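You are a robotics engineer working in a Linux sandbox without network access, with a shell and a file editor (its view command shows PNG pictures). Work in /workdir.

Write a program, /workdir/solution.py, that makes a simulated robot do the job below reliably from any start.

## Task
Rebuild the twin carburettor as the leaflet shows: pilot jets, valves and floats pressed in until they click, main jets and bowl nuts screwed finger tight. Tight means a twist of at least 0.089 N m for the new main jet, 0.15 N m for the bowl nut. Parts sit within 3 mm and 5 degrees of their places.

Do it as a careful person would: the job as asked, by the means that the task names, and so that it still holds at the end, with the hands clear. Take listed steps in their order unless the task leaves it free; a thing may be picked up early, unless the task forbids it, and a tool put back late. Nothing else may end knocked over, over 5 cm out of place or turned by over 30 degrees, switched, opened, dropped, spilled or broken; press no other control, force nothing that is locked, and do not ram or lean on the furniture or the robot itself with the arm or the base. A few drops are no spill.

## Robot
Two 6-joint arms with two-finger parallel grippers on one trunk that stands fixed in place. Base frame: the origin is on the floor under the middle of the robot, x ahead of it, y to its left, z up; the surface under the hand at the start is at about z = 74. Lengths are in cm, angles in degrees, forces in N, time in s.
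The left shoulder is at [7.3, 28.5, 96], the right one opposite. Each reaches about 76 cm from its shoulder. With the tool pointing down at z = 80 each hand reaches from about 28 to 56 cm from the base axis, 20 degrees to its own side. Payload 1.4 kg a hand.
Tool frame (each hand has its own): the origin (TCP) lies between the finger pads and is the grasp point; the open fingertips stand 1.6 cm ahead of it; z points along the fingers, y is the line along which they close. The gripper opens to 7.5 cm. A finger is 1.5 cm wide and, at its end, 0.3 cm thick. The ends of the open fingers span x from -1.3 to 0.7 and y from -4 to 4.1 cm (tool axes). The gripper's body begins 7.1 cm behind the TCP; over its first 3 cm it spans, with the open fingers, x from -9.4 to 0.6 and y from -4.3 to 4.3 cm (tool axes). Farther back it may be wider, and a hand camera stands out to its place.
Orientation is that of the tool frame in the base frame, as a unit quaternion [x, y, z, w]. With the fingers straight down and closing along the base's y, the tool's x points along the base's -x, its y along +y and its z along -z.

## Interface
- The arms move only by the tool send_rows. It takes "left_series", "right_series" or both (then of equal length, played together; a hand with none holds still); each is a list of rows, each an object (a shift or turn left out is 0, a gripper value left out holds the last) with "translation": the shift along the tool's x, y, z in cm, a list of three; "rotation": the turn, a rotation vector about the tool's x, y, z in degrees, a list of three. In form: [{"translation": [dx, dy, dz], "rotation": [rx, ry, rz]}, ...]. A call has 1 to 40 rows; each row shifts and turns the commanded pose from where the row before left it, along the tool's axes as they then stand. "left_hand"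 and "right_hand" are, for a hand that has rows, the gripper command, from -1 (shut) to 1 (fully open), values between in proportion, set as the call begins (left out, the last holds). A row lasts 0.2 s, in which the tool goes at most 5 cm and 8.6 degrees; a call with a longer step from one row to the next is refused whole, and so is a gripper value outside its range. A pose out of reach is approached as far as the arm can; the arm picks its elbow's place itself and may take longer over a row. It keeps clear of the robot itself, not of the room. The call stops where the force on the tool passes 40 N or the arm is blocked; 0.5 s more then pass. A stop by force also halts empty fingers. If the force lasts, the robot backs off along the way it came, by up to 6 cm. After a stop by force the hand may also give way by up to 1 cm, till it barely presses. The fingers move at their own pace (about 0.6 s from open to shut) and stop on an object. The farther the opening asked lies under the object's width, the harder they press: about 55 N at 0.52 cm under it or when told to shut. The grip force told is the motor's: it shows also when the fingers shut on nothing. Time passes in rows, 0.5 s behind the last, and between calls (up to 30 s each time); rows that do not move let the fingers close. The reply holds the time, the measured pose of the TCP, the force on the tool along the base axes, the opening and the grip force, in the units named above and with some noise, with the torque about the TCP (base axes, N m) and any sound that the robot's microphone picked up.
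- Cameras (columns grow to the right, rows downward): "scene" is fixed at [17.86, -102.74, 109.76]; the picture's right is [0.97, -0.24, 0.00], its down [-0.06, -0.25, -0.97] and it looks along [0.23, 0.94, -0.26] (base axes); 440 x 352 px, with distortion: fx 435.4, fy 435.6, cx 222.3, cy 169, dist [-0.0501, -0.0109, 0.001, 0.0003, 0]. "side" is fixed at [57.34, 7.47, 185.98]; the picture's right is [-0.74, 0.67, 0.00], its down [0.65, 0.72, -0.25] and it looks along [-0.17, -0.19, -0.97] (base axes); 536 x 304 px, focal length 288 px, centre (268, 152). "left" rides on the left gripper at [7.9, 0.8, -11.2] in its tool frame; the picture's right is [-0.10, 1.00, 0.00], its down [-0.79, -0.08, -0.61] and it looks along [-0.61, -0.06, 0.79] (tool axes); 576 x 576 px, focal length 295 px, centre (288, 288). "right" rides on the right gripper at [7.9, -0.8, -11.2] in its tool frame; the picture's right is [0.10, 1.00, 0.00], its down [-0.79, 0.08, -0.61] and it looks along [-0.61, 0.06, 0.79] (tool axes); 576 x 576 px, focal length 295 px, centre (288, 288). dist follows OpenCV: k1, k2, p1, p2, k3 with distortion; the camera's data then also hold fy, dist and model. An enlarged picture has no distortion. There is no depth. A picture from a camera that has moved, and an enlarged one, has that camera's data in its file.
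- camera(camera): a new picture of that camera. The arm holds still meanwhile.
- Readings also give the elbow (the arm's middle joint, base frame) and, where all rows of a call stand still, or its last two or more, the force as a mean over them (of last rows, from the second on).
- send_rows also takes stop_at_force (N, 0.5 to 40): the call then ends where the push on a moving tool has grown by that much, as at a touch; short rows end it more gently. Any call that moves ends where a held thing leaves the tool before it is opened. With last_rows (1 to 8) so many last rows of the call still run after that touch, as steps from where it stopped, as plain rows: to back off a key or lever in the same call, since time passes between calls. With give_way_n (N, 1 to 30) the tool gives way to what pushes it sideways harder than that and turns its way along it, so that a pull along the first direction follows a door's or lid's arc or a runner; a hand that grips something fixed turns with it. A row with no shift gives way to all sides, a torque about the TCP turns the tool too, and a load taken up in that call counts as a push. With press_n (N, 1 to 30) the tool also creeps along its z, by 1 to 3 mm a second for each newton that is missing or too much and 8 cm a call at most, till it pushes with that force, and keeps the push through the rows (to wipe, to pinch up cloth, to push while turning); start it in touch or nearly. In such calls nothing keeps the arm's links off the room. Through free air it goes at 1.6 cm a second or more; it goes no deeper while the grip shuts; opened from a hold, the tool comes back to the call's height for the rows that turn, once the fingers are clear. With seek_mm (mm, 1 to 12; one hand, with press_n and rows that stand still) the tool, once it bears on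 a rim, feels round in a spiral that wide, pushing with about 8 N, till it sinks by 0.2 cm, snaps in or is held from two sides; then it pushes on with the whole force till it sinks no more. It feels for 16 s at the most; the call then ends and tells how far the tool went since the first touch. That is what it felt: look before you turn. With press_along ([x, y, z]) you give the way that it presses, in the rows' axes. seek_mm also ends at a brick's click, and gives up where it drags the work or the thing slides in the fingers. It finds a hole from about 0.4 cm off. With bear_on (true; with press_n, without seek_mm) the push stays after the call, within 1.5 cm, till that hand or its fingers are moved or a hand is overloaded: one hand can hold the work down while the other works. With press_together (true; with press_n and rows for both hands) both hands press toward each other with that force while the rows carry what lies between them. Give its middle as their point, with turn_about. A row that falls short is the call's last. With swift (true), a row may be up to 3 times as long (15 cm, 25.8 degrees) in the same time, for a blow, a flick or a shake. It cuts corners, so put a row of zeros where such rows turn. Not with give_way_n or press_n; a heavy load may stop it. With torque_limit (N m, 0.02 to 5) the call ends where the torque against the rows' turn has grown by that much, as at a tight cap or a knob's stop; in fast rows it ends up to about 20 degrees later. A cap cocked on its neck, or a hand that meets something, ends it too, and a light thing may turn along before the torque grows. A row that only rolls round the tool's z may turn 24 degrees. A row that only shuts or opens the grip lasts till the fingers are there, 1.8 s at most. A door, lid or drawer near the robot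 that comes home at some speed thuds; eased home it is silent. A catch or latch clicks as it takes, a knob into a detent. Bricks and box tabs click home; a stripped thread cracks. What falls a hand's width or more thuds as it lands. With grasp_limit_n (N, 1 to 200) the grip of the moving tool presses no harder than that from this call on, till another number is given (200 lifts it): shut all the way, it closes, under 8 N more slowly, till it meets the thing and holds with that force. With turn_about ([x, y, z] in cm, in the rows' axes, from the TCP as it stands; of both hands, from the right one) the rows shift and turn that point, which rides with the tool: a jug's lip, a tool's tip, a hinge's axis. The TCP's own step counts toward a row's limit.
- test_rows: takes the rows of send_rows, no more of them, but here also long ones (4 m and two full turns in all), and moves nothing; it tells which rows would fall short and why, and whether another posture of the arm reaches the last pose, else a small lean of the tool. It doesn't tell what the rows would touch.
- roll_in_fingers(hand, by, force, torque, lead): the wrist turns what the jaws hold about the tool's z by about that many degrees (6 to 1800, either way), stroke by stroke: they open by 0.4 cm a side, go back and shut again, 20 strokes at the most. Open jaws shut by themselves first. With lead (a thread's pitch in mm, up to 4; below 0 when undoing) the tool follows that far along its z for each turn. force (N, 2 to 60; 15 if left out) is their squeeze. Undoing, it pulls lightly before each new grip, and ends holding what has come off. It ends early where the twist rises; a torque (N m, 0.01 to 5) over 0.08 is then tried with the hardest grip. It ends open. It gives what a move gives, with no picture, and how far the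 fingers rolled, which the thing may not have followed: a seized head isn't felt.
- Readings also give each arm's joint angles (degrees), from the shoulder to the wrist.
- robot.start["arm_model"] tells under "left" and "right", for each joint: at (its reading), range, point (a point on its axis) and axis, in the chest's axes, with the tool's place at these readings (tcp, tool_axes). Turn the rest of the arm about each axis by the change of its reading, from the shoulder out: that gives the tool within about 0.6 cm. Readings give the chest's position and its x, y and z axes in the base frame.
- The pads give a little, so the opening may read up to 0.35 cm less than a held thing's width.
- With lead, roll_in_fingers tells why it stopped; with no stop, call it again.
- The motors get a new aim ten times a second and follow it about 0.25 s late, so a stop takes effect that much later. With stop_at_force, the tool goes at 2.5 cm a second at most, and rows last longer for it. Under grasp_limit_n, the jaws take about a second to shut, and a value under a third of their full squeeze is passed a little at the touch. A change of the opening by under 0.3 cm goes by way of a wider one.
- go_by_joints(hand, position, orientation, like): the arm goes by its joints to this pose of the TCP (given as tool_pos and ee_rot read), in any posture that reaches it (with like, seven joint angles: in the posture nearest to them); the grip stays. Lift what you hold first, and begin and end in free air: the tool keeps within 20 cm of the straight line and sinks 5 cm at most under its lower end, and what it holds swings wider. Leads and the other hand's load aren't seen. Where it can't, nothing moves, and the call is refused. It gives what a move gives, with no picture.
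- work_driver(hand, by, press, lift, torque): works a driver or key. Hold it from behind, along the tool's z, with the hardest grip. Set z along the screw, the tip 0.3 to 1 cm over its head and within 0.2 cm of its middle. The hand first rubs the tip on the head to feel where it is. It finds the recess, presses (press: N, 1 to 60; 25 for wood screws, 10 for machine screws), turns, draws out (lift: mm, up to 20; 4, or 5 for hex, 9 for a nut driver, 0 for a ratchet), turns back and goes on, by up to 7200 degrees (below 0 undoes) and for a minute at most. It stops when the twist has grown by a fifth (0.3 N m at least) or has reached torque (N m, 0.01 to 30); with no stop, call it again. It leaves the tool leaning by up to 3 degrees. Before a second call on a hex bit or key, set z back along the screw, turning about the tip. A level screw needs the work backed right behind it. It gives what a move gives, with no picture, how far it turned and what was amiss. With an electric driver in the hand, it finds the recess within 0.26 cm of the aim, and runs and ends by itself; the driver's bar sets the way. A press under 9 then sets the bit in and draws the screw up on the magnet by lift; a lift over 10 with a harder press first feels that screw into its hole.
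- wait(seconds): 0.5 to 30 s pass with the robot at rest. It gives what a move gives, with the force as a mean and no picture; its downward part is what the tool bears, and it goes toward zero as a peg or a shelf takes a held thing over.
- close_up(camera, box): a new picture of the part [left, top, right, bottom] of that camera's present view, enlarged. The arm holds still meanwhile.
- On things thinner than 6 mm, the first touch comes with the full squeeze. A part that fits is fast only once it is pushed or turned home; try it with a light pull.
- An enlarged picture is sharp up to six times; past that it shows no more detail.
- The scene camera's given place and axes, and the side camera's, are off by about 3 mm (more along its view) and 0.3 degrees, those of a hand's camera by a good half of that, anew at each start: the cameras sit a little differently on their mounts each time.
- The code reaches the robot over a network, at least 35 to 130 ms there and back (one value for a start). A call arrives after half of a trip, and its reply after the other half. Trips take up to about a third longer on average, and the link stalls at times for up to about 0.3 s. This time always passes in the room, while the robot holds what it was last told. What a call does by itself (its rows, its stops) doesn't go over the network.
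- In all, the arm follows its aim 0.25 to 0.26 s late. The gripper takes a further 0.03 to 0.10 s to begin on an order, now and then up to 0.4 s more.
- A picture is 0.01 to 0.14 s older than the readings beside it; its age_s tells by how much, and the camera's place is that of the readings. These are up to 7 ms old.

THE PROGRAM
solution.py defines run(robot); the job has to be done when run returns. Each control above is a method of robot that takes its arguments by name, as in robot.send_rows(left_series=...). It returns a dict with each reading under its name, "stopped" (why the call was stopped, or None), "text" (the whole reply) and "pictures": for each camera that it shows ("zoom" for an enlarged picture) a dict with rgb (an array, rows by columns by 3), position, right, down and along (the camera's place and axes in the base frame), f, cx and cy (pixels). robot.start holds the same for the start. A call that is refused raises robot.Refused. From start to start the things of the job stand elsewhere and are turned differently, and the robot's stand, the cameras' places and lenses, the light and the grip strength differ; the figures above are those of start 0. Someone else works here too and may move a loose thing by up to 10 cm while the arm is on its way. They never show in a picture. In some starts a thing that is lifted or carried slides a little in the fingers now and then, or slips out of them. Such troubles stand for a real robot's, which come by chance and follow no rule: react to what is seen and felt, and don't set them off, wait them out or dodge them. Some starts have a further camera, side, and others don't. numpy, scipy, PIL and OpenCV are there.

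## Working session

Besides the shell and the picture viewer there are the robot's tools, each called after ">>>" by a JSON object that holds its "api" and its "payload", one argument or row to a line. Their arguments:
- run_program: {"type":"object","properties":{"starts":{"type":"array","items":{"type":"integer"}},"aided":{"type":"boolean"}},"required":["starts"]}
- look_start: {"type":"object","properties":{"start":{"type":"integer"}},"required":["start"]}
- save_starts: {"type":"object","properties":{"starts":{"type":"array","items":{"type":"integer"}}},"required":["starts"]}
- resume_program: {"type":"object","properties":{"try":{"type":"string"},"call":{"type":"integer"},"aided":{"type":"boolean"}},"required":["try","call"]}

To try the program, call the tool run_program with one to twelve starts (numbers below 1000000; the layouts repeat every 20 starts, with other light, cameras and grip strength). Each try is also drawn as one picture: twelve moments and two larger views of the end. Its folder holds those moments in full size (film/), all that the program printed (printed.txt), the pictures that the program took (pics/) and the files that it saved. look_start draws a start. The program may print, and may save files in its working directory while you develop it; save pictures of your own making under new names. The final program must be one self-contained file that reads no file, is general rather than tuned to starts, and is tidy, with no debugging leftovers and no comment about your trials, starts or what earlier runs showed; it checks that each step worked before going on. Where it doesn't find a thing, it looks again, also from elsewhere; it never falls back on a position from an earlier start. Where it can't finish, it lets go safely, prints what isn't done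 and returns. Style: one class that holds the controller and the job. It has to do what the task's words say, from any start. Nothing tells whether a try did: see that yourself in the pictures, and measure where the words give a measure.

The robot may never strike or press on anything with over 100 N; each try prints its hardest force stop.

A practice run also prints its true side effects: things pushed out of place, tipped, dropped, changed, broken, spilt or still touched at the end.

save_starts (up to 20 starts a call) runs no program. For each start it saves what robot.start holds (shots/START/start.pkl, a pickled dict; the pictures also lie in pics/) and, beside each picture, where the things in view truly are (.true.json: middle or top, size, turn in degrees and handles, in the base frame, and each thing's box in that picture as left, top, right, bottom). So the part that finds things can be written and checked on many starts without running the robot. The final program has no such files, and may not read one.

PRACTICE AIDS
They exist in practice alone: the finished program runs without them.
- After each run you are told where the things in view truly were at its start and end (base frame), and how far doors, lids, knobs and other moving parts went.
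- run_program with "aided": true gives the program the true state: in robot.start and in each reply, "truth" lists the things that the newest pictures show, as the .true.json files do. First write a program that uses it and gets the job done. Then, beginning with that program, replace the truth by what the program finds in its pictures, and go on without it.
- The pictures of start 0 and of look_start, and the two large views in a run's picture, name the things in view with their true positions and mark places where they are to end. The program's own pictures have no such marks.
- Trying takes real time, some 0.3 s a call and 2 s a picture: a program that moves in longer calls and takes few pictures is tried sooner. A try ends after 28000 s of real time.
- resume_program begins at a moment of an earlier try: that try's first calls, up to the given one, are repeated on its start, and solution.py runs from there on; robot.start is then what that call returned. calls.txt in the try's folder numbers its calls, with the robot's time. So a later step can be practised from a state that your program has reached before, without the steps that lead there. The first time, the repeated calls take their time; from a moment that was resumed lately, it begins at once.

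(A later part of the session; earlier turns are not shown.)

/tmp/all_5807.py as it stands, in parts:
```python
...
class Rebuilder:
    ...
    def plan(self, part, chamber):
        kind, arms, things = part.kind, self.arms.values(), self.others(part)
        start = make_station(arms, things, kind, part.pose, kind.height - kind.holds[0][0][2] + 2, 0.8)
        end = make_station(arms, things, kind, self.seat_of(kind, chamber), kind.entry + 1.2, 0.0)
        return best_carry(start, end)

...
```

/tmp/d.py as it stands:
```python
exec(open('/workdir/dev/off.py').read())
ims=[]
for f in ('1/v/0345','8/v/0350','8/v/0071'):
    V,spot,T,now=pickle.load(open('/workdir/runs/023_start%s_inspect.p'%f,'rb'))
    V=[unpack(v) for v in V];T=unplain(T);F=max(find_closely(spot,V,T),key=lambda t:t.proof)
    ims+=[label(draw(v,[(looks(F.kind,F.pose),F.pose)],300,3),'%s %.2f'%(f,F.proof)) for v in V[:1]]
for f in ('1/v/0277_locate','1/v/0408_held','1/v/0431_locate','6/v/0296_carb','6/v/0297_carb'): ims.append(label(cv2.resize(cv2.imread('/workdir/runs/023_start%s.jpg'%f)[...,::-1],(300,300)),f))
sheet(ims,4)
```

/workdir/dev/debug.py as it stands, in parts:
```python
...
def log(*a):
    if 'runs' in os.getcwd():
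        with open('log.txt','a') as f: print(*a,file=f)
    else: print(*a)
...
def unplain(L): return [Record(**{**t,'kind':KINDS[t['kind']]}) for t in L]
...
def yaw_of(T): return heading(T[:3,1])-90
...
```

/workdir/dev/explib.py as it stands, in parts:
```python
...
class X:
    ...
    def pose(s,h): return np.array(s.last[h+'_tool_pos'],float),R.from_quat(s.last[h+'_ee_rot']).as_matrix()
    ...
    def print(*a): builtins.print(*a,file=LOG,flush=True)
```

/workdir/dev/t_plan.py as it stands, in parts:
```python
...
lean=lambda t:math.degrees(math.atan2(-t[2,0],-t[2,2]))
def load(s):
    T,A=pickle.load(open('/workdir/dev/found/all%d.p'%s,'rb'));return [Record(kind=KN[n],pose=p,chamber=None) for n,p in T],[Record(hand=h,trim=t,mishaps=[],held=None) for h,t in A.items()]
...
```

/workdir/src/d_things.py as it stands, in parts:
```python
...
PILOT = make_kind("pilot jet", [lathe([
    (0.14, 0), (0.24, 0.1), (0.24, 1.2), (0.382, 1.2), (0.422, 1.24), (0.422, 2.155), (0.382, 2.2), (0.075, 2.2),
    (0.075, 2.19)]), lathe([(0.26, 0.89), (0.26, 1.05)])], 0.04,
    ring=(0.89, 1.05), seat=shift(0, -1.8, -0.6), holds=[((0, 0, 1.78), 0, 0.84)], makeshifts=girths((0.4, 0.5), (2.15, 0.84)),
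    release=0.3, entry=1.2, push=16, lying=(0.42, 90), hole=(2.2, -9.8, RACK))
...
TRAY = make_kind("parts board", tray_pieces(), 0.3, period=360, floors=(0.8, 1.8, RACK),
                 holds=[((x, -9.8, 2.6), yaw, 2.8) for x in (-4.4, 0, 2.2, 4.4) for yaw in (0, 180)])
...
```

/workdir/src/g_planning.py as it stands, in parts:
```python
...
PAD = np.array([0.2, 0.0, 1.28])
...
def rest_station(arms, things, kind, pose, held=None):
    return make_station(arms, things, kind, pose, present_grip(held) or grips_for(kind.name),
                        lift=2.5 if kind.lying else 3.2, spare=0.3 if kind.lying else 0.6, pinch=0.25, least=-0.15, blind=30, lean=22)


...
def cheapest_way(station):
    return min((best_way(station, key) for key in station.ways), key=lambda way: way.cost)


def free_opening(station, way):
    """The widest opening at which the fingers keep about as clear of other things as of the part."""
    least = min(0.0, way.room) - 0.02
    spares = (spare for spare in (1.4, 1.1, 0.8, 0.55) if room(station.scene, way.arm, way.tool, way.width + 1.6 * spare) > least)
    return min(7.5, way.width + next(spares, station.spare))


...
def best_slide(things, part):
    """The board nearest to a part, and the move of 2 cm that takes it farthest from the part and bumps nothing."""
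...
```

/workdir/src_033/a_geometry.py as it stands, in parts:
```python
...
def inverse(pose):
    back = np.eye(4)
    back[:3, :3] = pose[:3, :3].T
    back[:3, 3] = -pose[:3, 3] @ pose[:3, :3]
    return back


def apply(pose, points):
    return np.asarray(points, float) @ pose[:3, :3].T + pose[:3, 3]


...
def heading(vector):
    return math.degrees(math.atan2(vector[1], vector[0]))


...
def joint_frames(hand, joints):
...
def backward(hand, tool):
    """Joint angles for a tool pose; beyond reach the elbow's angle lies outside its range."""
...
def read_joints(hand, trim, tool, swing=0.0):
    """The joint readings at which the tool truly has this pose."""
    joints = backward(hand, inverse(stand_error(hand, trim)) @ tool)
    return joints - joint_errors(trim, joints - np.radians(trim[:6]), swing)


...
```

```bash
cd /workdir && dev/lg 034 43 122 175 220
```

```text
123 t214 locate [ .09 -.06 .13] [-.2 .4 . ] share .75 len 13.5
126 t217 settled 3 [-.06 .03 .07]
129 t220 settled 3 [-.03 -.05 -.06]
130 t220 locate [-.2 .19 .05] [. . .] share .75 len 13.9
132 t222 settled 2 [ .01 -.01 .02]
134 t224 shut .68 46.1 [-.13 -. 1.36]
135 t226 bring 4.69 -.14 [ 25. 45. -20. 39. 16. -29.]
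137 t228 held [-.09 -.12 -.05] [ .3 -.5 -. ] share .66 len 9.1
137 t228 bring 4.65 -.16 [ 26. 44. -18. 36. 10. -19.]
139 t230 carb [ .06 .04 -.01] [. . .] share .67 len 141.2
140 t231 settled 1 [-.01 -.11 -.05]
141 t232 settled 1 [ .02 -. .16]
142 t232 carb [-.03 -.01 -.07] [-.1 -.1 .1] share .66 len 113.0
142 t232 settled 0 [-.02 -.02 -.16]
142 t232 hover [ .03 -. ] h 1.61 tilt .2 F [-2.4, -1.0, .5] Tz -.02 op .68
143 t234 lower 0 [.01 .06] h 1.23 tilt .1 F [-.9, .0, .0] Tz .03 op .68
144 t235 lower 0 [-.04 -.01] h 1.03 tilt .2 F [.2, .4, -.1] Tz -.02 op .68
145 t237 lower 0 [-.04 -.03] h .26 tilt .3 F [-1.7, -.4, .7] Tz .02 op .68
146 t240 press 4 [-.11 -.09] h .12 tilt .2 F [.5, .17, 5.57] Tz .01 op .68
147 t242 press 7 [-.15 .03] h .07 tilt .4 F [-.46, -.78, 8.29] Tz -.02 op .68
148 t245 press 10 [-.19 .03] h .00 tilt .3 F [-.27, -.59, 11.07] Tz .0 op .68
149 t248 press 13 [-.24 .05] h -.08 tilt .5 F [-.2, -.84, 14.59] Tz -.01 op .68
150 t250 press 16 [-.39 .07] h -.22 tilt 1.2 F [-.99, -.86, 17.09] Tz .01 op .68
153 t256 held [ .03 .04 -.03] [-.1 .4 -. ] share .71 len 9.2
155 t258 settled 2 [ .04 -.08 -.07]
156 t258 carb [ .02 -.02 .06] [ . .1 -. ] share .67 len 111.4
160 t261 settled 4 [-.01 -.05 .05]
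160 t261 hover [.04 .02] h 1.40 tilt .2 F [1.5, -.7, -.2] Tz .0 op .68
161 t263 lower 0 [-.1 .04] h .66 tilt .3 F [.2, .4, -.3] Tz .02 op .68
162 t267 press 4 [-.17 -.02] h .04 tilt .3 F [.65, -.49, 6.11] Tz .03 op .68
163 t269 press 7 [-.19 .06] h -.04 tilt .4 F [.5, -.33, 9.27] Tz .0 op .68
164 t272 press 10 [-.24 .08] h -.11 tilt .5 F [-.18, -.12, 10.67] Tz .0 op .68
165 t274 press 13 [-.35 .12] h -.21 tilt .9 F [-.89, -.94, 13.58] Tz .02 op .68
166 t277 press 16 [-.42 .2 ] h -.32 tilt 1.0 F [-.42, -1.02, 17.61] Tz -.01 op .68
169 t283 held [.01 .01 . ] [ .1 .1 -. ] share .70 len 9.1
172 t286 settled 3 [ .05 -.01 .18]
173 t286 carb [-.03 .01 -.02] [-. . -.] share .67 len 109.4
173 t286 settled 0 [ .02 .01 -.09]
173 t286 hover [-.02 .01] h 1.54 tilt .6 F [-2.3, .0, -.7] Tz .0 op .68
174 t287 lower 0 [-.1 -.03] h 1.11 tilt .1 F [-2.3, -.8, -.7] Tz .04 op .68
175 t289 lower 0 [.06 .05] h .57 tilt .2 F [.7, -.3, .1] Tz .04 op .68
```

```bash
cd /workdir && ls runs/034_start43 | head -30; sed -n 128,137p runs/034_start43/calls.txt | cut -c1-400; grep -h " shut " runs/034_start*/log.txt | awk '$4<0.8 && $4>0.6' | head -40
```

```text
calls.txt
film
film.png
log.txt
pics
printed.txt
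solution.py
state_0054_search.p
state_0088_emulsiontube0.p
state_0121_emulsiontube1.p
state_0369_pilotjet0.p
state_0422_pilotjet1.p
state_0566_search.p
state_0648_search.p
v
128 219.6 s send_rows
129 220.3 s send_rows
130 220.4 s close_up
131 221.4 s send_rows
132 222.2 s send_rows
133 223.2 s send_rows
134 224.2 s send_rows
135 225.9 s send_rows
136 228.4 s send_rows
137 228.5 s close_up
166 t319 shut 0.71 45.6 [0.02 0.   1.59]
382 t652 shut 0.71 30.6 [0.09 0.   1.76]
410 t687 shut 0.71 42.2 [ 0.01 -0.    1.87]
680 t1268 shut 0.78 42.5 [0.05 0.   1.14]
708 t1302 shut 0.78 54.8 [-0.01 -0.    1.05]
720 t1319 shut 0.78 54.8 [0.06 0.   1.17]
733 t1338 shut 0.78 55.3 [-0.03  0.    1.19]
746 t1357 shut 0.78 54.7 [0.03 0.   1.17]
762 t1378 shut 0.78 54.5 [-0.01 -0.    1.02]
775 t1398 shut 0.78 54.7 [0.   0.   1.22]
789 t1420 shut 0.78 55.1 [ 0.01 -0.    1.13]
803 t1442 shut 0.78 55.4 [0.01 0.   1.19]
830 t1472 shut 0.78 43.4 [0.17 0.   1.21]
861 t1509 shut 0.78 54.6 [-0.08  0.    1.05]
873 t1532 shut 0.78 55.4 [ 0.04 -0.    1.13]
884 t1552 shut 0.78 54.8 [ 0.04 -0.    1.16]
897 t1575 shut 0.78 55.3 [-0.05 -0.    1.13]
911 t1599 shut 0.78 55.0 [ 0.03 -0.    1.16]
924 t1621 shut 0.78 55.2 [-0.05  0.    0.99]
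134 t224 shut 0.68 46.1 [-0.13 -0.    1.36]
352 t568 shut 0.68 44.7 [ 0.08 -0.    1.96]
383 t602 shut 0.68 45.5 [-0.13 -0.    1.6 ]
202 t405 shut 0.7 26.6 [ 0.06 -0.    1.78]
182 t342 shut 0.7 47.1 [ 0.04 -0.    1.87]
220 t386 shut 0.7 46.1 [ 0.06 -0.    1.87]
382 t667 shut 0.79 43.1 [-0.09 -0.    1.16]
409 t701 shut 0.78 45.4 [-0.02 -0.    1.23]
421 t721 shut 0.78 46.0 [-0.05 -0.    1.28]
436 t744 shut 0.78 46.1 [-0.    0.    1.22]
448 t765 shut 0.78 46.8 [ 0.04 -0.    1.19]
467 t793 shut 0.78 46.0 [0.11 0.   1.25]
481 t816 shut 0.78 46.2 [-0.08 -0.    1.14]
493 t837 shut 0.78 46.0 [-0.  -0.   1.2]
506 t860 shut 0.78 45.2 [-0.03 -0.    1.16]
523 t887 shut 0.78 45.7 [-0.08  0.    1.12]
555 t924 shut 0.78 43.2 [ 0.08 -0.    1.24]
587 t960 shut 0.78 46.1 [-0.09 -0.    1.18]
601 t976 shut 0.78 45.9 [0.04 0.   1.06]
615 t997 shut 0.78 46.0 [-0.04 -0.    1.05]
634 t1023 shut 0.78 46.2 [0.01 0.   1.23]
```

```bash
cd /workdir && cat > dev/t_shut.py <<'E'
import glob,re,numpy as np,collections
H={'emulsion tube':2.75,'pilot jet':1.78,'float valve':1.52,'main jet':1.12,'bowl nut':3.45,'float':1.4,'bowl':1.8}
D=collections.defaultdict(list)
for f in sorted(glob.glob('runs/03[34]_start*/log.txt')+glob.glob('runs/027_start*/log.txt')):
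    kind=None;plan=None;last=None
    for l in open(f):
        if '=====' in l: kind=' '.join(l.split()[3:-2])
        if 'PLAN' in l: plan=l
        if 'settled' in l: last=l
        if ' shut ' in l and plan and kind in H and 'up 1.00' in plan:
            v=np.array([float(x) for x in l.split('[')[1].strip(']\n').split()]);e=np.array([float(x) for x in last.split('[')[1].strip(']\n').split()])
            n=int(l.split()[0])-int(last.split()[0]);pit=plan.split('[')[2].split()[1].split('/')[0]
            D[kind].append((f[5:-8].replace('_start','_'),int(l.split()[0]),n,pit,int(last.split()[3]),round(v[2]+e[2]-H[kind],2)));plan=None
for k in D:
    for n in (1,2):
        a=np.array([d[-1] for d in D[k] if d[2]==n])
        if len(a): print(k,n,len(a),'mean %.2f sd %.2f'%(a.mean(),a.std()),[d for d in D[k] if d[2]==n and abs(d[-1])>.12 and k in('emulsion tube','pilot jet','float valve')])
E
python dev/t_shut.py
```

```text
emulsion tube 1 13 mean -0.00 sd 0.00 []
emulsion tube 2 15 mean -0.02 sd 0.07 [('034_40', 133, 2, '10', 4, np.float64(-0.18)), ('034_44', 77, 2, '10', 4, np.float64(-0.16))]
pilot jet 1 14 mean 0.00 sd 0.00 []
pilot jet 2 15 mean -0.01 sd 0.16 [('034_43', 134, 2, '30', 2, np.float64(-0.4)), ('034_43', 383, 2, '10', 1, np.float64(-0.23)), ('034_56', 132, 2, '10', 3, np.float64(0.31))]
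float valve 1 20 mean 0.00 sd 0.00 []
float valve 2 14 mean -0.01 sd 0.09 [('034_46', 330, 2, '20', 0, np.float64(-0.18)), ('034_56', 247, 2, '10', 3, np.float64(0.15))]
main jet 1 8 mean 0.00 sd 0.00 []
main jet 2 10 mean 0.06 sd 0.08 []
float 1 20 mean 0.00 sd 0.00 []
bowl 1 11 mean 0.00 sd 0.00 []
bowl nut 1 3 mean 0.00 sd 0.00 []
bowl nut 2 8 mean 0.11 sd 0.07 []
```

```bash
cd /workdir && grep -h "heard" runs/0[23]*_start*/log.txt | sed 's/.*\[//' | sed 's/[0-9.]\+/N/g' | sort | uniq -c | sort -rn | head; grep -l pop runs/0[23]*_start*/log.txt; python dev/t_valve.py | tail -40
```

```text
    144 'heard: snap']
     36 'heard: thud']
      8 'heard: pop']
      2 'heard: thud, thud']
      1 'heard: thud, thud, thud, thud']
runs/022_start13/log.txt
runs/023_start2/log.txt
runs/026_start6/log.txt
runs/027_start24/log.txt
runs/027_start32/log.txt
runs/034_start43/log.txt
runs/034_start56/log.txt
023 2 yaw -179 lean   9 pad u -0.12 z 1.16 F 22   [-0.2 -0.22 2.14] 1.76
023 2 yaw -100 lean  10 pad u 0.06 z 1.53 F 10   [-0.13 0.03 2.42] 1.09
023 2 yaw  180 lean  21 pad u 0.01 z 1.48 F 13   [0.03 0.05 2.83] 1.05
023 5 yaw   80 lean  30 pad u -0.03 z 1.46 F 10   [-0.02 -0.03 0.17] 1.09
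023 5 yaw   30 lean  10 pad u 0.01 z 1.52 F 10   [-0.06 -0.01 2.64] 1.05
023 8 yaw   30 lean  10 pad u -0.01 z 1.46 F 13   [-0.1 0.02 2.93] 1.05
023 8 yaw   80 lean  55 pad u -0.20 z 1.39 F 10   [ 0.11 -0.06 2.42] 1.08
026 1 yaw  -25 lean  13 pad u 0.03 z 1.43 F 10   [-0.02 0. 3.19] 1.15
026 1 yaw   35 lean  10 pad u -0.12 z 1.49 F 10   [0.19 0. 3.07] 1.15
026 10 yaw  -40 lean  10 pad u 0.25 z 1.43 F 10   [ 0.24 -0.01 3.35] 1.15
026 10 yaw   30 lean  15 pad u 0.07 z 1.45 F 10   [0.13 0.09 3.47] 1.15
026 11 yaw   35 lean  10 pad u 0.06 z 1.68 F 10   [0.16 0.15 3.46] 1.16
026 15 yaw   30 lean  16 pad u 0.01 z 1.44 F 10   [-0.07 0.19 3.19] 1.17
026 15 yaw   45 lean   5 pad u 0.16 z 1.59 F 10   [0.13 0. 3.05] 1.14
026 17 yaw   -0 lean  30 pad u -0.06 z 1.60 F 13   [ 0.14 -0.08 3.4 ] 1.15
026 6 yaw    0 lean  34 pad u -1.71 z 1.22 F 16   [-0.04 0.19 2.8 ] 1.77
026 6 yaw    0 lean  32 pad u -0.06 z 1.63 F 10   [0.15 0.15 3.11] 1.16
026 6 yaw   -0 lean  25 pad u -0.09 z 1.48 F 13   [0.09 0.05 2.96] 1.16
027 24 yaw  -40 lean   7 pad u 0.03 z 1.53 F 10   [-0.01 0.14 2.99] 1.15
027 24 yaw   40 lean   5 pad u 0.08 z 1.51 F 10   [0.08 0.01 3.14] 1.15
027 26 yaw   -0 lean  31 pad u 0.04 z 1.50 F 10   [-0.01 0.04 0.16] 0.91
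027 30 yaw   45 lean   5 pad u 0.16 z 1.46 F 10   [ 0.02 -0.02 3.21] 1.16
027 30 yaw  -25 lean  16 pad u 0.11 z 1.59 F 10   [0.23 0.13 3.5 ] 1.16
027 31 yaw   40 lean  10 pad u 0.17 z 1.54 F 10   [-0. 0.01 3.44] 1.18
027 31 yaw   40 lean  10 pad u 0.26 z 1.50 F 10   [-0.01 0.08 3.07] 1.18
027 32 yaw  -35 lean   6 pad u 0.33 z 1.54 F 10   [0.05 0.21 2.96] 1.17
027 32 yaw   40 lean   5 pad u 0.07 z 1.50 F 10   [-0.04 0.03 3.04] 1.15
027 36 yaw  -35 lean  10 pad u 0.16 z 1.54 F 10   [0.01 0.11 3.28] 1.16
027 37 yaw    0 lean  25 pad u 0.08 z 1.65 F 13   [-0. -0.07 0.78] 1.15
034 40 yaw   25 lean  15 pad u 0.04 z 1.47 F 10   [0.08 0.07 3.24] 1.15
034 40 yaw   35 lean  10 pad u 0.02 z 1.51 F 10   [0.06 0.05 3.21] 1.15
034 43 yaw    0 lean  30 pad u 0.10 z 1.55 F 10   [-0.28 0.15 0.19] 0.9
034 46 yaw   -0 lean  30 pad u 0.03 z 1.52 F 10   [-0.03 0.03 0.17] 0.91
034 46 yaw   -0 lean  20 pad u -0.20 z 1.36 F 13   [0.26 0.1 3.02] 1.14
034 54 yaw  179 lean  25 pad u 0.12 z 1.55 F 10   [ 0.12 -0.03 3.11] 1.15
034 54 yaw   40 lean   5 pad u 0.07 z 1.52 F 10   [0.07 0.11 3.1 ] 1.15
034 56 yaw   35 lean  10 pad u 0.12 z 1.58 F 10   [ 0.01 -0. 3.05] 1.15
034 56 yaw   40 lean   5 pad u 0.08 z 1.51 F 10   [0.01 0.01 3.11] 1.15
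034 57 yaw   -5 lean  25 pad u -0.03 z 1.50 F 10   [ 0.29 -0.06 2.59] 1.16
034 57 yaw    0 lean  24 pad u -0.04 z 1.53 F 13   [0.19 0.25 3.46] 1.16
```

```bash
cd /workdir && dev/lg 034 43 423 560 200 | grep -v settled | head -70
```

```text
425 t691 locate [.13 .09 .01] [-.4 .1 . ] share .72 len 16.4
429 t694 locate [-.1 -.23 .01] [-.1 -.1 -. ] share .73 len 16.8
434 t699 shut .86 33.9 [-.07 -. 1.53]
435 t700 bring 1.03 1.33 [-28. 42. 4. 37. -8. 52.]
437 t702 held [-.01 .04 .02] [ .2 -.1 . ] share .65 len 12.5
437 t702 bring 1.04 1.31 [-28. 42. 4. 38. -8. 52.]
440 t706 lower 0 [-.01 -.14] h .09 tilt .2 F [-.9, -.3, .7] Tz .03 op .86
441 t708 lower 0 [-.02 -.03] h -.16 tilt .1 F [-1.0, -.1, 2.1] Tz .01 op .86
442 t709 lower 0 [-.02 .02] h -.15 tilt .1 F [-.6, .4, 5.1] Tz -.02 op .86
443 t711 lower 1.7 [ .04 -.03] h -.20 tilt .1 F [.0, .7, 9.0] Tz .04 op .86
446 t715 rose [-.15 .18 2.55] 1.76
447 t715 locate [ . -.07 -.03] [-.5 .3 . ] share .72 len 16.5
447 t715 PLAN [43.1 11.6 75.5] up 1.00 [r 30/1.09>30/-.00 c21 @[56.4 -5.8 83.9]]
450 t756 locate [-.02 .17 -.05] [-. .5 -. ] share .71 len 18.3
455 t760 locate [-.04 .02 -.02] [-. -.1 -. ] share .66 len 18.7
461 t766 shut .86 36.9 [ .08 -. 1.56]
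462 t768 bring 10.91 .03 [ 29. 55. -39. 49. -17. 33.]
464 t772 held [-.02 .03 .01] [1.3 .1 . ] share .59 len 15.4
464 t772 bring 10.16 .03 [ 29. 56. -41. 51. -18. 32.]
465 t772 carb [ .02 .02 -.03] [-.1 -. . ] share .69 len 121.2
468 t776 carb [ .01 .03 -.04] [ .1 -. . ] share .76 len 85.8
473 t780 hover [-.05 .05] h .88 tilt .2 F [2.4, .8, .7] Tz .02 op .86
474 t784 press 4 [-.07 .04] h .38 tilt .2 F [-.65, -.26, 6.04] Tz -.01 op .86
475 t787 press 7 [-.09 .04] h .18 tilt .5 F [.5, .23, 8.61] Tz .02 op .86
 # 476 send_rows None ['heard: snap']
476 t789 press 10 [-.16 -. ] h -.18 tilt .4 F [.17, .09, 8.43] Tz .03 op .86
479 t796 rose [-.28 .15 .19] .9
481 t800 rose [-.27 .19 .19] .9
483 t804 rose [-.27 .15 .15] .9
485 t808 rose [-.28 .17 .14] .9
487 t812 rose [-.28 .21 .13] .92
489 t818 rose [-.25 .17 .14] .92
491 t826 rose [-.29 .25 .06] .92
493 t831 rose [-.31 .29 .04] .92
494 t834 SETBACK the fingers jam beside the float valve
497 t841 rose [. .03 .18] .9
 # 499 send_rows stopped in row 10 (right hand): the force on the tool passed its limit at 40 N (the readings are from after the stop); the commanded pose is now the measured one []
499 t845 SETBACK stopped in row 10 (right hand): the force on the tool passed its limit at 40 N (the readings are from after the stop); the commanded pose is now the measured one
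502 t849 rose [.13 .11 1.97] 1.21
503 t851 ===== float valve 0 1
505 t861 carb [-.27 .08 .02] [.2 .1 .7] share .56 len 111.2
508 t864 carb [ .37 -1.79 -.44] [-.1 .6 .2] share .12 len 55.0
509 t864 carb [-.55 -.27 -.03] [. .1 2. ] share .17 len 77.8
509 t864 SETBACK the carburettor is not where it was
511 t868 ===== float valve 0 2
```

```bash
cd /workdir && dev/lg 034 44 195 420 200 | grep -v -E "settled|lower|press" | head -60; cat runs/034_start44/printed.txt | tail -12
```

```text
195 t400 locate [ .05 -.01 .06] [ . -.1 . ] share .83 len 12.2
202 t405 shut .7 26.6 [ .06 -. 1.78]
203 t406 bring 2.68 .12 [49. 11. 26. 47. -8. 53.]
205 t412 held [-.1 .01 -.04] [-.1 .1 . ] share .72 len 7.5
205 t412 bring 1.67 .13 [49. 11. 26. 47. -8. 53.]
206 t412 carb [-.07 .05 -.1 ] [-.1 .2 . ] share .70 len 161.8
209 t414 carb [ .04 -.02 .01] [ . -.1 -.1] share .66 len 110.4
212 t416 hover [-.04 -.03] h 1.43 tilt .1 F [.6, .0, -.6] Tz .02 op .72
 # 215 send_rows None ['heard: snap']
218 t426 rose [.07 .13 2.98] 1.1
219 t426 carb [-.11 .1 .03] [.1 .1 .3] share .68 len 165.6
220 t426 locate [ .01 -. .01] [-.1 -.1 -. ] share .82 len 8.6
220 t426 SEATED? [ .01 -. .01 -.1 -.07 -. ]
220 t426 DONE pilot jet 0 cpu 108 [([18.9, 12.6, 75.1], 0), ([25.0, -5.8, 85.3], 0)]
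220 t426 ===== pilot jet 1 0
228 t447 SETBACK something holds the hand up
230 t451 ===== pilot jet 1 1
233 t469 SETBACK something holds the hand up
235 t473 ===== pilot jet 1 2
289 t567 FOUND ['float valve'] [[20.4, -46.2, 75.4], [46.8, 39.3, 74.6], [46.8, -58.8, 74.6], [49.8, 40.2, 74.6], [24.0, 3.0, 74.6], [49.5, 25.2, 74.6], [38.4, -3.6, 74.6], [60.9, -35.4, 74.6]]
293 t602 INSPECT [ 20.4 -46.2 75.4] 2 float valve .74 [ 20.5 -46.3 74.9] [-. . 1.]; float valve .74 [ 20.5 -46.3 74.9] [-. . 1.];
293 t602 SETBACK the pilot jet cannot be brought to its seat
295 t611 ===== pilot jet 1 3
348 t700 FOUND ['float valve'] [[20.4, -45.9, 75.4], [46.8, 39.3, 74.6], [47.1, -59.1, 74.6], [53.1, -54.6, 74.6], [48.0, 24.9, 74.6], [22.8, 3.3, 74.6], [50.1, 24.9, 74.6], [57.9, 25.5, 74.6]]
352 t738 INSPECT [ 20.4 -45.9 75.4] 2 float valve .73 [ 20.5 -46.2 74.9] [-. . 1.]; float valve .73 [ 20.5 -46.2 74.9] [-. . 1.]; float valve .24 [ 20.7 -46.4 74.9] [-. -. -1.];
352 t738 SETBACK the pilot jet cannot be brought to its seat
354 t747 ===== pilot jet 1 4
407 t838 FOUND ['float valve'] [[47.1, 39.3, 74.6], [20.4, -46.2, 75.4], [47.1, -58.8, 74.6], [53.7, -54.3, 74.6], [47.7, 24.9, 74.6], [56.4, 25.5, 74.6], [60.9, -35.4, 74.6], [54.0, -52.5, 75.4]]
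411 t876 INSPECT [47.1 39.3 74.6] 2 float valve .05 [46.3 39.4 75.1] [ . -. -1.];
416 t885 INSPECT [ 20.4 -46.2 75.4] 2 float valve .74 [ 20.6 -46.3 74.9] [-. . 1.]; float valve .74 [ 20.6 -46.3 74.9] [-. . 1.];
416 t885 SETBACK the pilot jet cannot be brought to its seat
418 t895 ===== pilot jet 1 5
Setback: the emulsion tube is not where it was
Setback: something holds the hand up
Setback: something holds the hand up
Setback: the pilot jet cannot be brought to its seat
Setback: the pilot jet cannot be brought to its seat
Setback: the pilot jet cannot be brought to its seat
Setback: the pilot jet cannot be brought to its seat
Setback: the pilot jet cannot be brought to its seat
```

```bash
cd /workdir && cat src/b_shapes.py; cat dev/off.py dev/pv.py dev/sv.py dev/t_why.py
```

```text
from a_geometry import *


# ---------------------------------------------------------------- shapes

def circle(radius, z, count=32):
    angles = np.arange(count) * 2 * np.pi / count
    return np.column_stack([radius * np.cos(angles), radius * np.sin(angles), np.full(count, z)])


def hexagon(flats, z):
    return circle(flats / math.sqrt(3), z, 6)


def rounded(half_x, half_y, radius, z):
    corners = np.array([[1, 1, 0], [-1, 1, 0], [-1, -1, 0], [1, -1, 0]]) * [half_x - radius, half_y - radius, 0]
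    if radius == 0:
        return corners + [0, 0, z]
    arc = circle(radius, z, 24)
    return np.vstack([corner + arc[np.arange(6 * i, 6 * i + 7) % 24] for i, corner in enumerate(corners)])


def loft(rings, at=np.eye(4), seen=True, solid=True):
    """A skin over a stack of level rings, outside upward and then down any bore."""
    return Record(rings=np.array(rings, float), at=at, seen=seen, solid=solid)


def lathe(profile, at=np.eye(4), **kind):
    return loft([circle(radius, z) for radius, z in profile], at, **kind)


def block(xs, ys, zs, at=np.eye(4), radius=0, **kind):
    rings = [rounded((xs[1] - xs[0]) / 2, (ys[1] - ys[0]) / 2, radius, z) for z in zs]
    return loft(rings, at @ shift(sum(xs) / 2, sum(ys) / 2), **kind)


def loft_edges(piece):
    """Each edge's two ends and the normals of the two faces that meet in it."""
    rings, after = piece.rings, np.roll(piece.rings, -1, axis=1)
    faces = unit(np.cross(after[1:] - rings[:-1], rings[1:] - after[:-1]))
    cap = np.broadcast_to(UP, faces[:1].shape)
    bore = rings[-1, 0, 2] < rings[-2, 0, 2]
    inward = unit(np.cross(UP, after[-1:] - rings[-1:]))
    capped = np.concatenate([-cap, faces, inward if bore else cap])
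    around = np.stack([rings, after, capped[:-1], capped[1:]], axis=2)
    upward = np.stack([rings[:-1], rings[1:], np.roll(faces, 1, axis=1), faces], axis=2)
    edges = np.concatenate([around, upward]).reshape(-1, 4, 3) @ piece.at[:3, :3].T
    edges[:, :2] += piece.at[:3, 3]
    return edges


def loft_solids(piece):
    """Convex solids, each as 26 planes (normal, -distance), that fill the loft's rising stretches."""
    sides, solids = circle(1, 0, 24), []
    for low, high in zip(piece.rings[:-1], piece.rings[1:]):
        rise = high[0, 2] - low[0, 2]
        if rise > 0.1:
            near, far = (low @ sides.T).max(0), (high @ sides.T).max(0)
            lean = (far - near) / rise
            walls = np.column_stack([sides[:, :2], -lean, lean * low[0, 2] - near]) / np.hypot(1, lean)[:, None]
            planes = np.vstack([walls, [0, 0, -1, low[0, 2]], [0, 0, 1, -high[0, 2]]])
            solids.append((planes @ inverse(piece.at), apply(piece.at, np.vstack([low, high]))))
    return solids


def shape_from(edges, solids, spacing):
    """Edge samples for matching pictures, and convex solids for hiding and for clearance."""
    spans = length(edges[:, 1] - edges[:, 0])
    sharp = np.sum(edges[:, 2] * edges[:, 3], axis=1) < 0.9
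    marks = np.arange(spacing / 2, spans.sum(), spacing)
    owner = np.searchsorted(np.cumsum(spans), marks)
    tangents = unit(edges[owner, 1] - edges[owner, 0])
    points = edges[owner, 1] - tangents * (np.cumsum(spans)[owner] - marks)[:, None]
    middles = np.array([(corners.min(0) + corners.max(0)) / 2 for _, corners in solids])
    return Record(points=points, tangents=tangents, faces=edges[owner, 2:], sharp=sharp[owner], spacing=spacing,
                  planes=np.array([planes for planes, _ in solids], np.float32), middles=middles,
                  radii=np.array([length(corners - m).max() for (_, corners), m in zip(solids, middles)]),
                  hulls=[corners for _, corners in solids], corners=np.unique(np.round(edges[:, 0], 3), axis=0))


def make_shape(pieces, spacing):
    edges = np.concatenate([loft_edges(piece) for piece in pieces if piece.seen])
    return shape_from(edges, [solid for piece in pieces if piece.solid for solid in loft_solids(piece)], spacing)


def contour_of(shape, heights=()):
    """The shape without its creases, except for those at these heights."""
    kept = (abs(shape.points[:, 2:] - np.array(heights)) < 0.005).any(1) & (abs(shape.tangents[:, 2]) < 0.01)
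    return Record(**{**vars(shape), "sharp": kept})


def thinned(points, cell):
    return points[np.unique(np.round(points / cell), axis=0, return_index=True)[1]]


def hidden(shape, pose, eye, points, margin=-0.03):
    """Which of the points the shape, grown by margin, hides from the eye."""
    back = inverse(pose)
    eye, points = apply(back, eye), apply(back, points)
    rays, to_middles = unit(points - eye), shape.middles - eye
    ray, solid = np.nonzero(np.sum(to_middles ** 2, axis=1) - (rays @ to_middles.T) ** 2
                            < (shape.radii + margin) ** 2)
    at_eye = (shape.planes @ np.r_[eye, 1].astype(np.float32) - np.float32(margin))[solid]
    rate = (shape.planes[solid, :, :3] @ (points - eye).astype(np.float32)[ray, :, None])[..., 0] + np.float32(1e-9)
    crossing = -at_eye / rate
    enter, leave = np.where(rate < 0, crossing, 0).max(1), np.where(rate > 0, crossing, 1).min(1)
    return np.bincount(ray[enter < leave], minlength=len(points)) > 0


def clearance(shape, pose, points, limit=2.0):
    """The least distance from the points to the shape, at most limit; negative inside."""
    points = apply(inverse(pose), points)
    gaps = np.sum(points ** 2, axis=1)[:, None] + np.sum(shape.middles ** 2, axis=1) - 2 * points @ shape.middles.T
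    point, solid = np.nonzero(gaps < (shape.radii + limit) ** 2)
    if len(point) == 0:
        return limit
    extended = np.column_stack([points, np.ones(len(points))]).astype(np.float32)
    return min(limit, float((shape.planes[solid] @ extended[point, :, None]).max(1).min()))
import os,sys,glob
for k in('OMP','OPENBLAS'): os.environ[k+'_NUM_THREADS']='1'
import re
_s=''
for _f in sorted(glob.glob('/workdir/src/*.py')): _s+=re.sub(r'^from [a-z]_\w+ import \*\n','',open(_f).read(),flags=re.M)+'\n'
_s+=open('/workdir/dev/debug.py').read();open('/tmp/all_%d.py'%os.getpid(),'w').write(_s);exec(compile(_s,'/tmp/all_%d.py'%os.getpid(),'exec'))
def unpack(d):
    v=Record(**d);v.rgb=np.ascontiguousarray(cv2.imdecode(v.jpg,1)[...,::-1]);v.cache={};v.screens=[(hand_shape(round(v.opening,1)),v.tool,.05)];return v
def survey(s):
    d=pickle.load(open(sorted(glob.glob(f'/workdir/runs/*_start{s}/survey.p'))[-1],'rb'));d['views']=[unpack(v) for v in d['views']];return Record(**d)
def draw(v,items,size=576,crop=False):
    P=[outline(s,p,v,[*v.screens,*[(a,b,-.03) for a,b in items if b is not p]],most=700).pixels for s,p in items];A=np.vstack(P+[np.zeros((0,2))])
    lo,w=np.zeros(2),v.rgb.shape[1]
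    if crop and len(A)>3: w=max(np.ptp(A,axis=0))*1.25*crop;lo=(A.min(0)+A.max(0))/2-w/2
    k=size/w;im=cv2.warpAffine(v.rgb,np.array([[k,0,-k*lo[0]],[0,k,-k*lo[1]]]),(size,size),flags=cv2.INTER_CUBIC)
    for pts,c in zip(P,[(255,0,0),(0,255,0),(0,128,255),(255,0,255),(0,255,255)]*9):
        for p in (pts-lo)*k: cv2.circle(im,(int(round(p[0]*8)),int(round(p[1]*8))),5,c,-1,cv2.LINE_AA,3)
    return np.ascontiguousarray(im[::-1,::-1])
def label(im,t): cv2.putText(im,str(t),(3,14),0,.45,(0,0,0),3);cv2.putText(im,str(t),(3,14),0,.45,(255,255,0),1);return im
def sheet(ims,cols,out='/workdir/pics/m.jpg'):
    ims=list(ims);ims+=[ims[0]*0]*(-len(ims)%cols)
    cv2.imwrite(out,np.vstack([np.hstack(ims[i:i+cols]) for i in range(0,len(ims),cols)])[...,::-1],[cv2.IMWRITE_JPEG_QUALITY,90])
# pv.py RUN START n n n ... : full pictures with the tool pose
exec(open('/workdir/dev/off.py').read())
ims=[]
for a in sys.argv[2:]:
    s,ns=a.split(':')
    for n in ns.split(','):
        f=glob.glob('/workdir/runs/%s_start%s/v/%04d_*.p'%(sys.argv[1],s,int(n)))[0];d=pickle.load(open(f,'rb'));v=unpack(d[0]);C=[t for t in d[3] if t['kind']=='carburettor'][0]['pose']
        print(s,n,v.hand,'pad',apply(v.tool,PAD).round(2),'in carb',apply(inverse(C)@v.tool,PAD).round(2),'op',v.opening,'lean %.0f'%lean(v.tool),'q',np.degrees(v.joints).round())
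        ims.append(label(np.ascontiguousarray(cv2.resize(v.rgb,(380,380),interpolation=cv2.INTER_AREA)[::-1,::-1]),s+' '+os.path.basename(f)))
sheet(ims,min(4,len(ims)))
# sv.py RUN START:n,n : saved views with all things drawn
exec(open('/workdir/dev/off.py').read())
ims=[]
for a in sys.argv[2:]:
    s,ns=a.split(':')
    for n in ns.split(','):
        f=glob.glob('/workdir/runs/%s_start%s/v/%04d_*.p'%(sys.argv[1],s,int(n)))[0];d=pickle.load(open(f,'rb'))
        vs,T=(d[0],d[2]) if 'inspect' in f else ([d[0]],d[3])
        for v in map(unpack,vs):
            ims.append(label(draw(v,[(t.kind.shape,t.pose) for t in unplain(T) if t.kind is not STAND],380),s+' '+os.path.basename(f)))
sheet(ims,min(4,len(ims)))
__name__='x';exec(open('/workdir/dev/t_plan.py').read())
for a in sys.argv[1:]:
    s,n=a.split(':');s=int(s);things,arms=load(s)
    for p in things:
        if n in p.kind.name and (lies(p.kind,p.pose) or p.pose[0,3]<21):
            oth=[t for t in things if t is not p]
            st=rest_station(arms,oth,p.kind,p.pose);st.least=-1.5
            print(s,p.kind.name,middle_of(p).round(1),'axis',p.pose[:3,2].round(2),'yaw',round(heading(p.pose[:3,2])),'in tray',[apply(inverse(t.pose),apply(p.pose,[[0,0,0],[0,0,p.kind.height]])).round(2).tolist() for t in things if t.kind is TRAY and length((t.pose-p.pose)[:3,3])<20])
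            W=[w for w in (best_way(st,key) for key in sorted(st.ways)) if w.cost<math.inf]
            for w in sorted(W,key=lambda w:-w.room)[:6]:
                why=min((room(surroundings([t],p.pose[:3,3],30),w.arm,w.tool,w.width+.3,.55),t.kind.name) for t in oth)
                print('   ',w.arm.hand,'lean %.0f room %.2f'%(lean(w.tool),w.room),'pad',apply(inverse(p.pose)@w.tool,PAD).round(2),'yaw',round(heading(w.tool[:3,1])-90),why)
```

```bash
cd /workdir && sed -n 1,25p dev/t_plan.py; ls runs/034_start44/*.p runs/034_start44/film | head -30; cat > dev/t_44.py <<'E'
exec(open('/workdir/dev/off.py').read())
d=pickle.load(open(glob.glob('/workdir/runs/034_start44/state_0220*')[0],'rb'));things=unplain(d['things']);arms=[Record(**a) for a in d['arms'].values()]
p=[t for t in things if t.kind is PILOT and t.chamber is None][0]
for t in things: print(t.kind.name,t.pose[:3,3].round(1),round(heading(t.pose[:3,0])),t.chamber)
board,move=best_slide(things,p);print(move, apply(inverse(board.pose),p.pose[:3,3]))
st=rest_station(arms,[t for t in things if t is not board],TRAY,board.pose);w=cheapest_way(st)
print(w.arm.hand,w.cost,w.room,lean(w.tool),apply(inverse(board.pose)@w.tool,PAD),np.degrees(read_joints(w.arm.hand,w.arm.trim,w.tool)),free_opening(st,w),yaw_of(w.tool))
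print(w.tool.round(2))
for f in joint_frames(w.arm.hand,backward(w.arm.hand,w.tool)): print(f[:3,3].round(1))
E
python dev/t_44.py; sed -n 220,236p runs/034_start44/calls.txt | tr '\n' ' '
```

```text
exec(open('/workdir/dev/off.py').read())
KN={k.name:k for k in LEAFLET_ORDER+(CARB,TRAY,LEAFLET,STAND)}
lean=lambda t:math.degrees(math.atan2(-t[2,0],-t[2,2]))
def load(s):
    T,A=pickle.load(open('/workdir/dev/found/all%d.p'%s,'rb'));return [Record(kind=KN[n],pose=p,chamber=None) for n,p in T],[Record(hand=h,trim=t,mishaps=[],held=None) for h,t in A.items()]
def dry(things,arms,tag):
    carb=things[1];o='%s:'%tag;t0=time.time()
    for kind in LEAFLET_ORDER:
        seats=[carb.pose@c@kind.seat for c in CHAMBERS];P=[t for t in things if t.kind is kind]
        C=[[best_chain(arms,[t for t in things if t is not p],p,st,0) for st in seats] for p in P]
        if C[0][0].cost+C[1][1].cost>C[1][0].cost+C[0][1].cost: P=P[::-1]
        o+=' '+kind.name.split()[-1 if kind is not PILOT and kind is not MAIN else 0][0].upper()
        for ch in(0,1):
            c=best_chain(arms,[t for t in things if t is not P[ch]],P[ch],seats[ch],3);o+='%.0f'%c.cost
            if len(c.carries)>1 or c.cost>24 or lies(kind,P[ch].pose): o+='['+' '.join('%s%.0f/%.2f>%.0f/%.2f@%.1f'%(k.hand[0],lean(k.take.tool),k.take.room,lean(k.leave.tool),k.leave.room,k.end.pose[2,3]-74) for k in c.carries)+']'
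            o+=','*(1-ch);P[ch].pose=seats[ch];P[ch].chamber=ch
    print(o,'%.0fs'%(time.time()-t0),flush=True)
if __name__=='__main__':
    for s in map(int,sys.argv[1:]): dry(*load(s),s)
runs/034_start44/state_0063_search.p
runs/034_start44/state_0093_emulsiontube0.p
runs/034_start44/state_0157_search.p
runs/034_start44/state_0188_emulsiontube1.p
runs/034_start44/state_0220_pilotjet0.p
runs/034_start44/state_0293_search.p
runs/034_start44/state_0352_search.p
runs/034_start44/state_0416_search.p
runs/034_start44/state_0471_search.p
runs/034_start44/state_0523_search.p

runs/034_start44/film:
00_0s.png
01_29s.png
02_64s.png
03_139s.png
04_183s.png
05_229s.png
06_293s.png
07_396s.png
08_501s.png
09_733s.png
10_921s.png
11_1098s.png
robot's stand [0. 0. 0.] 0 None
carburettor [30.4 -6.7 74. ] -24 None
leaflet [48.   3.4 74.4] 4 None
emulsion tube [25.4 -4.5 84.1] 46 0
parts board [31.3 18.2 73.9] -91 None
parts board [ 31.5 -31.5  74.1] -91 None
bowl [ 40.5 -24.9  74.8] 159 None
bowl [37.2 23.2 74.8] 89 None
gasket [37.1 13.2 75.7] 89 None
gasket [ 37.2 -36.6  75.8] -91 None
float [26.5 21.2 74.7] -178 None
float [ 34.7 -44.1  74.4] 171 None
bowl nut [26.5  9.  74.7] 22 None
pilot jet [24.7 -6.2 84.2] -4 0
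bowl nut [ 38.2 -52.6  74. ] 46 None
float valve [35.5 29.7 74. ] 0 None
main jet [ 21.6 -29.3  76.9] 28 None
main jet [21.6 20.6 76.8] 29 None
emulsion tube [35.5 -9.  84.1] -74 1
float valve [ 20.5 -46.2  74. ] 0 None
pilot jet [18.9 12.5 74. ] 0 None
[ 2.   -0.02  0.  ] [  5.78 -12.4    0.09]
left 1.3914846299098858 0.7049961090087891 9.90562785107683 [ 2.2 -9.8  2.6] [-42.32   7.52  58.51  18.45 -10.16  43.33] 4.199999999999999 -90.55652903824249
[[ 0.01  1.    0.   21.51]
 [ 0.99 -0.01 -0.17 16.13]
 [-0.17  0.   -0.99 77.8 ]
 [ 0.    0.    0.    1.  ]]
[ 6. 30. 96.]
[ 7.4 28.6 96. ]
[  9.8  26.2 122.2]
[ 20.8  15.3 102.3]
[21.4 14.7 94.9]
[21.4 14.7 94.9]
220 425.7 s close_up 221 436.1 s send_rows 222 441.2 s send_rows 223 443.2 s send_rows 224 443.9 s send_rows 225 444.7 s send_rows 226 445.4 s send_rows 227 446.2 s send_rows 228 446.9 s send_rows 229 449.3 s send_rows 230 450.8 s send_rows 231 461.5 s send_rows 232 468.3 s send_rows 233 469.0 s send_rows 234 471.6 s send_rows 235 473.1 s send_rows 236 479.9 s send_rows 
```

View /workdir/shots/4/pics/000_scene.png

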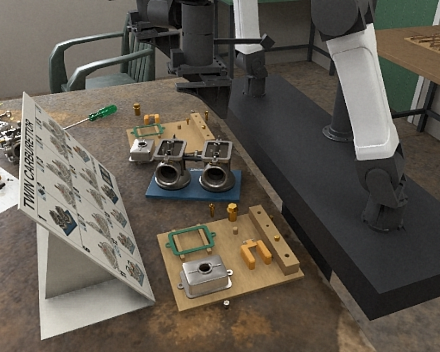

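```bash
cd /workdir && grep -n -E "=====|PLAN|SETBACK|pop|thud|FOUND" runs/027_start24/log.txt | cut -c1-190 | head -50; for s in 4 24 44; do ls runs/*_start$s -d; done; python - <<'E'
import json
for t in json.load(open('/workdir/shots/4/pics/000_scene.true.json')): print(t['name'],t.get('centre'),end='; ')
E
```

```text
1:0 t0 ===== emulsion tube 0 0
2:54 t98 FOUND ['pilot jet'] [[19.2, 12.6, 75.4], [46.8, 39.3, 74.6], [41.7, -4.8, 74.6], [49.8, -57.3, 74.6], [49.5, 40.2, 74.6], [38.7, -3.6, 74.6], [46.2, -58.8, 74.6], [34.5, -1.5, 74.6]
4:58 t137 PLAN [30.4  5.7 75.7] up 1.00 [r 10/1.50>10/0.10 c4 @[25.7 -4.5 84.1]]
29:90 t187 ===== emulsion tube 1 0
30:90 t187 PLAN [ 17.5 -40.2  75.6] up 1.00 [r -20/0.03>-20/0.03 c11 @[35.7 -8.9 84.1]]
32:91 t194 SETBACK stopped in row 27 (right hand): the arm was blocked (arm near the robot's body); the commanded pose is now the measured one
33:93 t197 ===== emulsion tube 1 1
34:93 t197 PLAN [ 17.5 -40.2  75.6] up 1.00 [r -30/0.72>-30/-0.02 c13 @[35.7 -8.9 84.1]]
59:123 t231 ===== pilot jet 0 0
60:123 t231 PLAN [ 24.3 -38.1  75.9] up 1.00 [r 10/0.29>10/0.18 c6 @[25.2 -6.2 84.2]]
86:155 t274 ===== pilot jet 1 0
88:216 t393 FOUND [] []
89:216 t393 SETBACK a board was in the way of the pilot jet
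90:216 t393 ===== pilot jet 1 1
91:216 t393 PLAN [19.2 12.4 75.1] up 1.00 [l -10/-0.11>-10/0.16 c18 @[ 35.  -10.7  84.2]]
259:437 t758 ===== float valve 0 0
260:437 t758 PLAN [35.6 29.7 74.9] up 1.00 [l 5/1.01>5/0.11 c8 @[26.3 -3.1 84.1]]
289:468 t820 ===== float valve 1 0
290:468 t820 PLAN [ 20.4 -46.   74.7] up 1.00 [r 5/1.02>5/0.11 c8 @[36.4 -7.5 84.1]]
319:500 t865 ===== main jet 0 0
320:500 t865 PLAN [23.2 20.6 77.6] up 1.00 [l 0/0.13>0/0.20 c7 @[25.7 -4.5 86.7]]
390:606 t1037 ===== main jet 1 0
391:606 t1037 PLAN [ 21.7 -29.   77.6] up 1.00 [r 10/0.19>10/0.12 c6 @[35.7 -9.2 86.7]]
463:711 t1220 ===== float 0 0
464:711 t1220 PLAN [28.2 21.  76. ] up 1.00 [l -1/0.20>-0/0.33 c7 @[25.8 -4.4 84.1]]
484:   # 734 send_rows None ['heard: pop']
490:738 t1259 ===== float 1 0
491:738 t1259 PLAN [ 34.5 -44.5  75.5] up 0.98 [r -0/1.25>10/0.24 c6 @[35.7 -9.2 84.1]]
525:785 t1320 ===== gasket 0 0
526:785 t1320 PLAN [38.9 13.3 75.9] up 1.00 [l 10/0.61>10/-0.03 c8 @[25.7 -4.4 84.8]]
551:819 t1365 ===== gasket 1 0
552:819 t1365 PLAN [ 37.2 -36.5  75.8] up 1.00 [r 10/0.75>10/-0.03 c8 @[35.7 -9.2 84.8]]
560:   # 833 send_rows stopped in row 11 (right hand): the held thing left the tool; the commanded pose is now the measured one ['heard: thud']
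561:833 t1387 SETBACK stopped in row 11 (right hand): the held thing left the tool; the commanded pose is now the measured one
562:835 t1391 ===== gasket 1 1
563:889 t1481 FOUND ['gasket'] []
572:901 t1511 SETBACK the gasket is not seen in its place
573:901 t1511 ===== gasket 1 2
574:954 t1602 FOUND ['gasket'] []
583:966 t1632 SETBACK the gasket is not seen in its place
584:966 t1632 ===== gasket 1 3
585:1019 t1726 FOUND ['gasket'] []
594:1031 t1756 SETBACK the gasket is not seen in its place
runs/012_start4
runs/027_start24
runs/034_start44Traceback (most recent call last):
  File "<stdin>", line 2, in <module>
TypeError: string indices must be integers, not 'str'
```

```bash
cd /workdir && dev/lg 034 46 785 800 200; echo ...; dev/lg 034 46 1060 1400 260 | grep -E "=====|PLAN|SETBACK|pop|thud|FOUND|DROP|INSPECT" | head -24
```

```text
787 t1248 locate [ .07 -.01 .02] [ .4 . -.1] share .76 len 77.0
789 t1250 settled 2 [.09 .02 .22]
790 t1251 settled 1 [-.02 -. -.06]
791 t1251 locate [-. -.01 -.01] [-.2 -. . ] share .68 len 76.2
793 t1252 settled 2 [-. -.07 -.06]
794 t1254 shut 4.62 26.0 [-. .94 1.47]
795 t1256 bring 5.17 .22 [ 15. 53. -37. 55. -6. 16.]
797 t1260 held [-.04 .02 -.04] [ 3.4 .3 -.1] share .61 len 72.8
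797 t1260 SETBACK the float lies awkwardly in the fingers
800 t1264 held [-.01 -. .01] [ .2 -.4 . ] share .62 len 72.6
...
 # 1077 send_rows stopped in row 10 (left hand): the held thing left the tool; the commanded pose is now the measured one ['heard: thud']
1077 t1697 SETBACK stopped in row 10 (left hand): the held thing left the tool; the commanded pose is now the measured one
1079 t1701 ===== bowl 0 1
1132 t1793 FOUND [] []
1132 t1793 PLAN [56.6 38.2 75.7] up 1.00 [l 45/1.13>45/.31 c12 @[56.2 -6. 85. ]]
1160 t1846 ===== bowl 1 0
1160 t1846 PLAN [ 40.5 -49.3 76.2] up 1.00 [r 30/1.50>35/.33 c7 @[ 55.8 -17.1 84.9]]
1193 t1888 ===== bowl nut 0 0
1193 t1888 PLAN [42. -.3 76. ] up 1.00 [r 30/1.50>30/.24 c6 @[56.3 -6. 85.7]]
```

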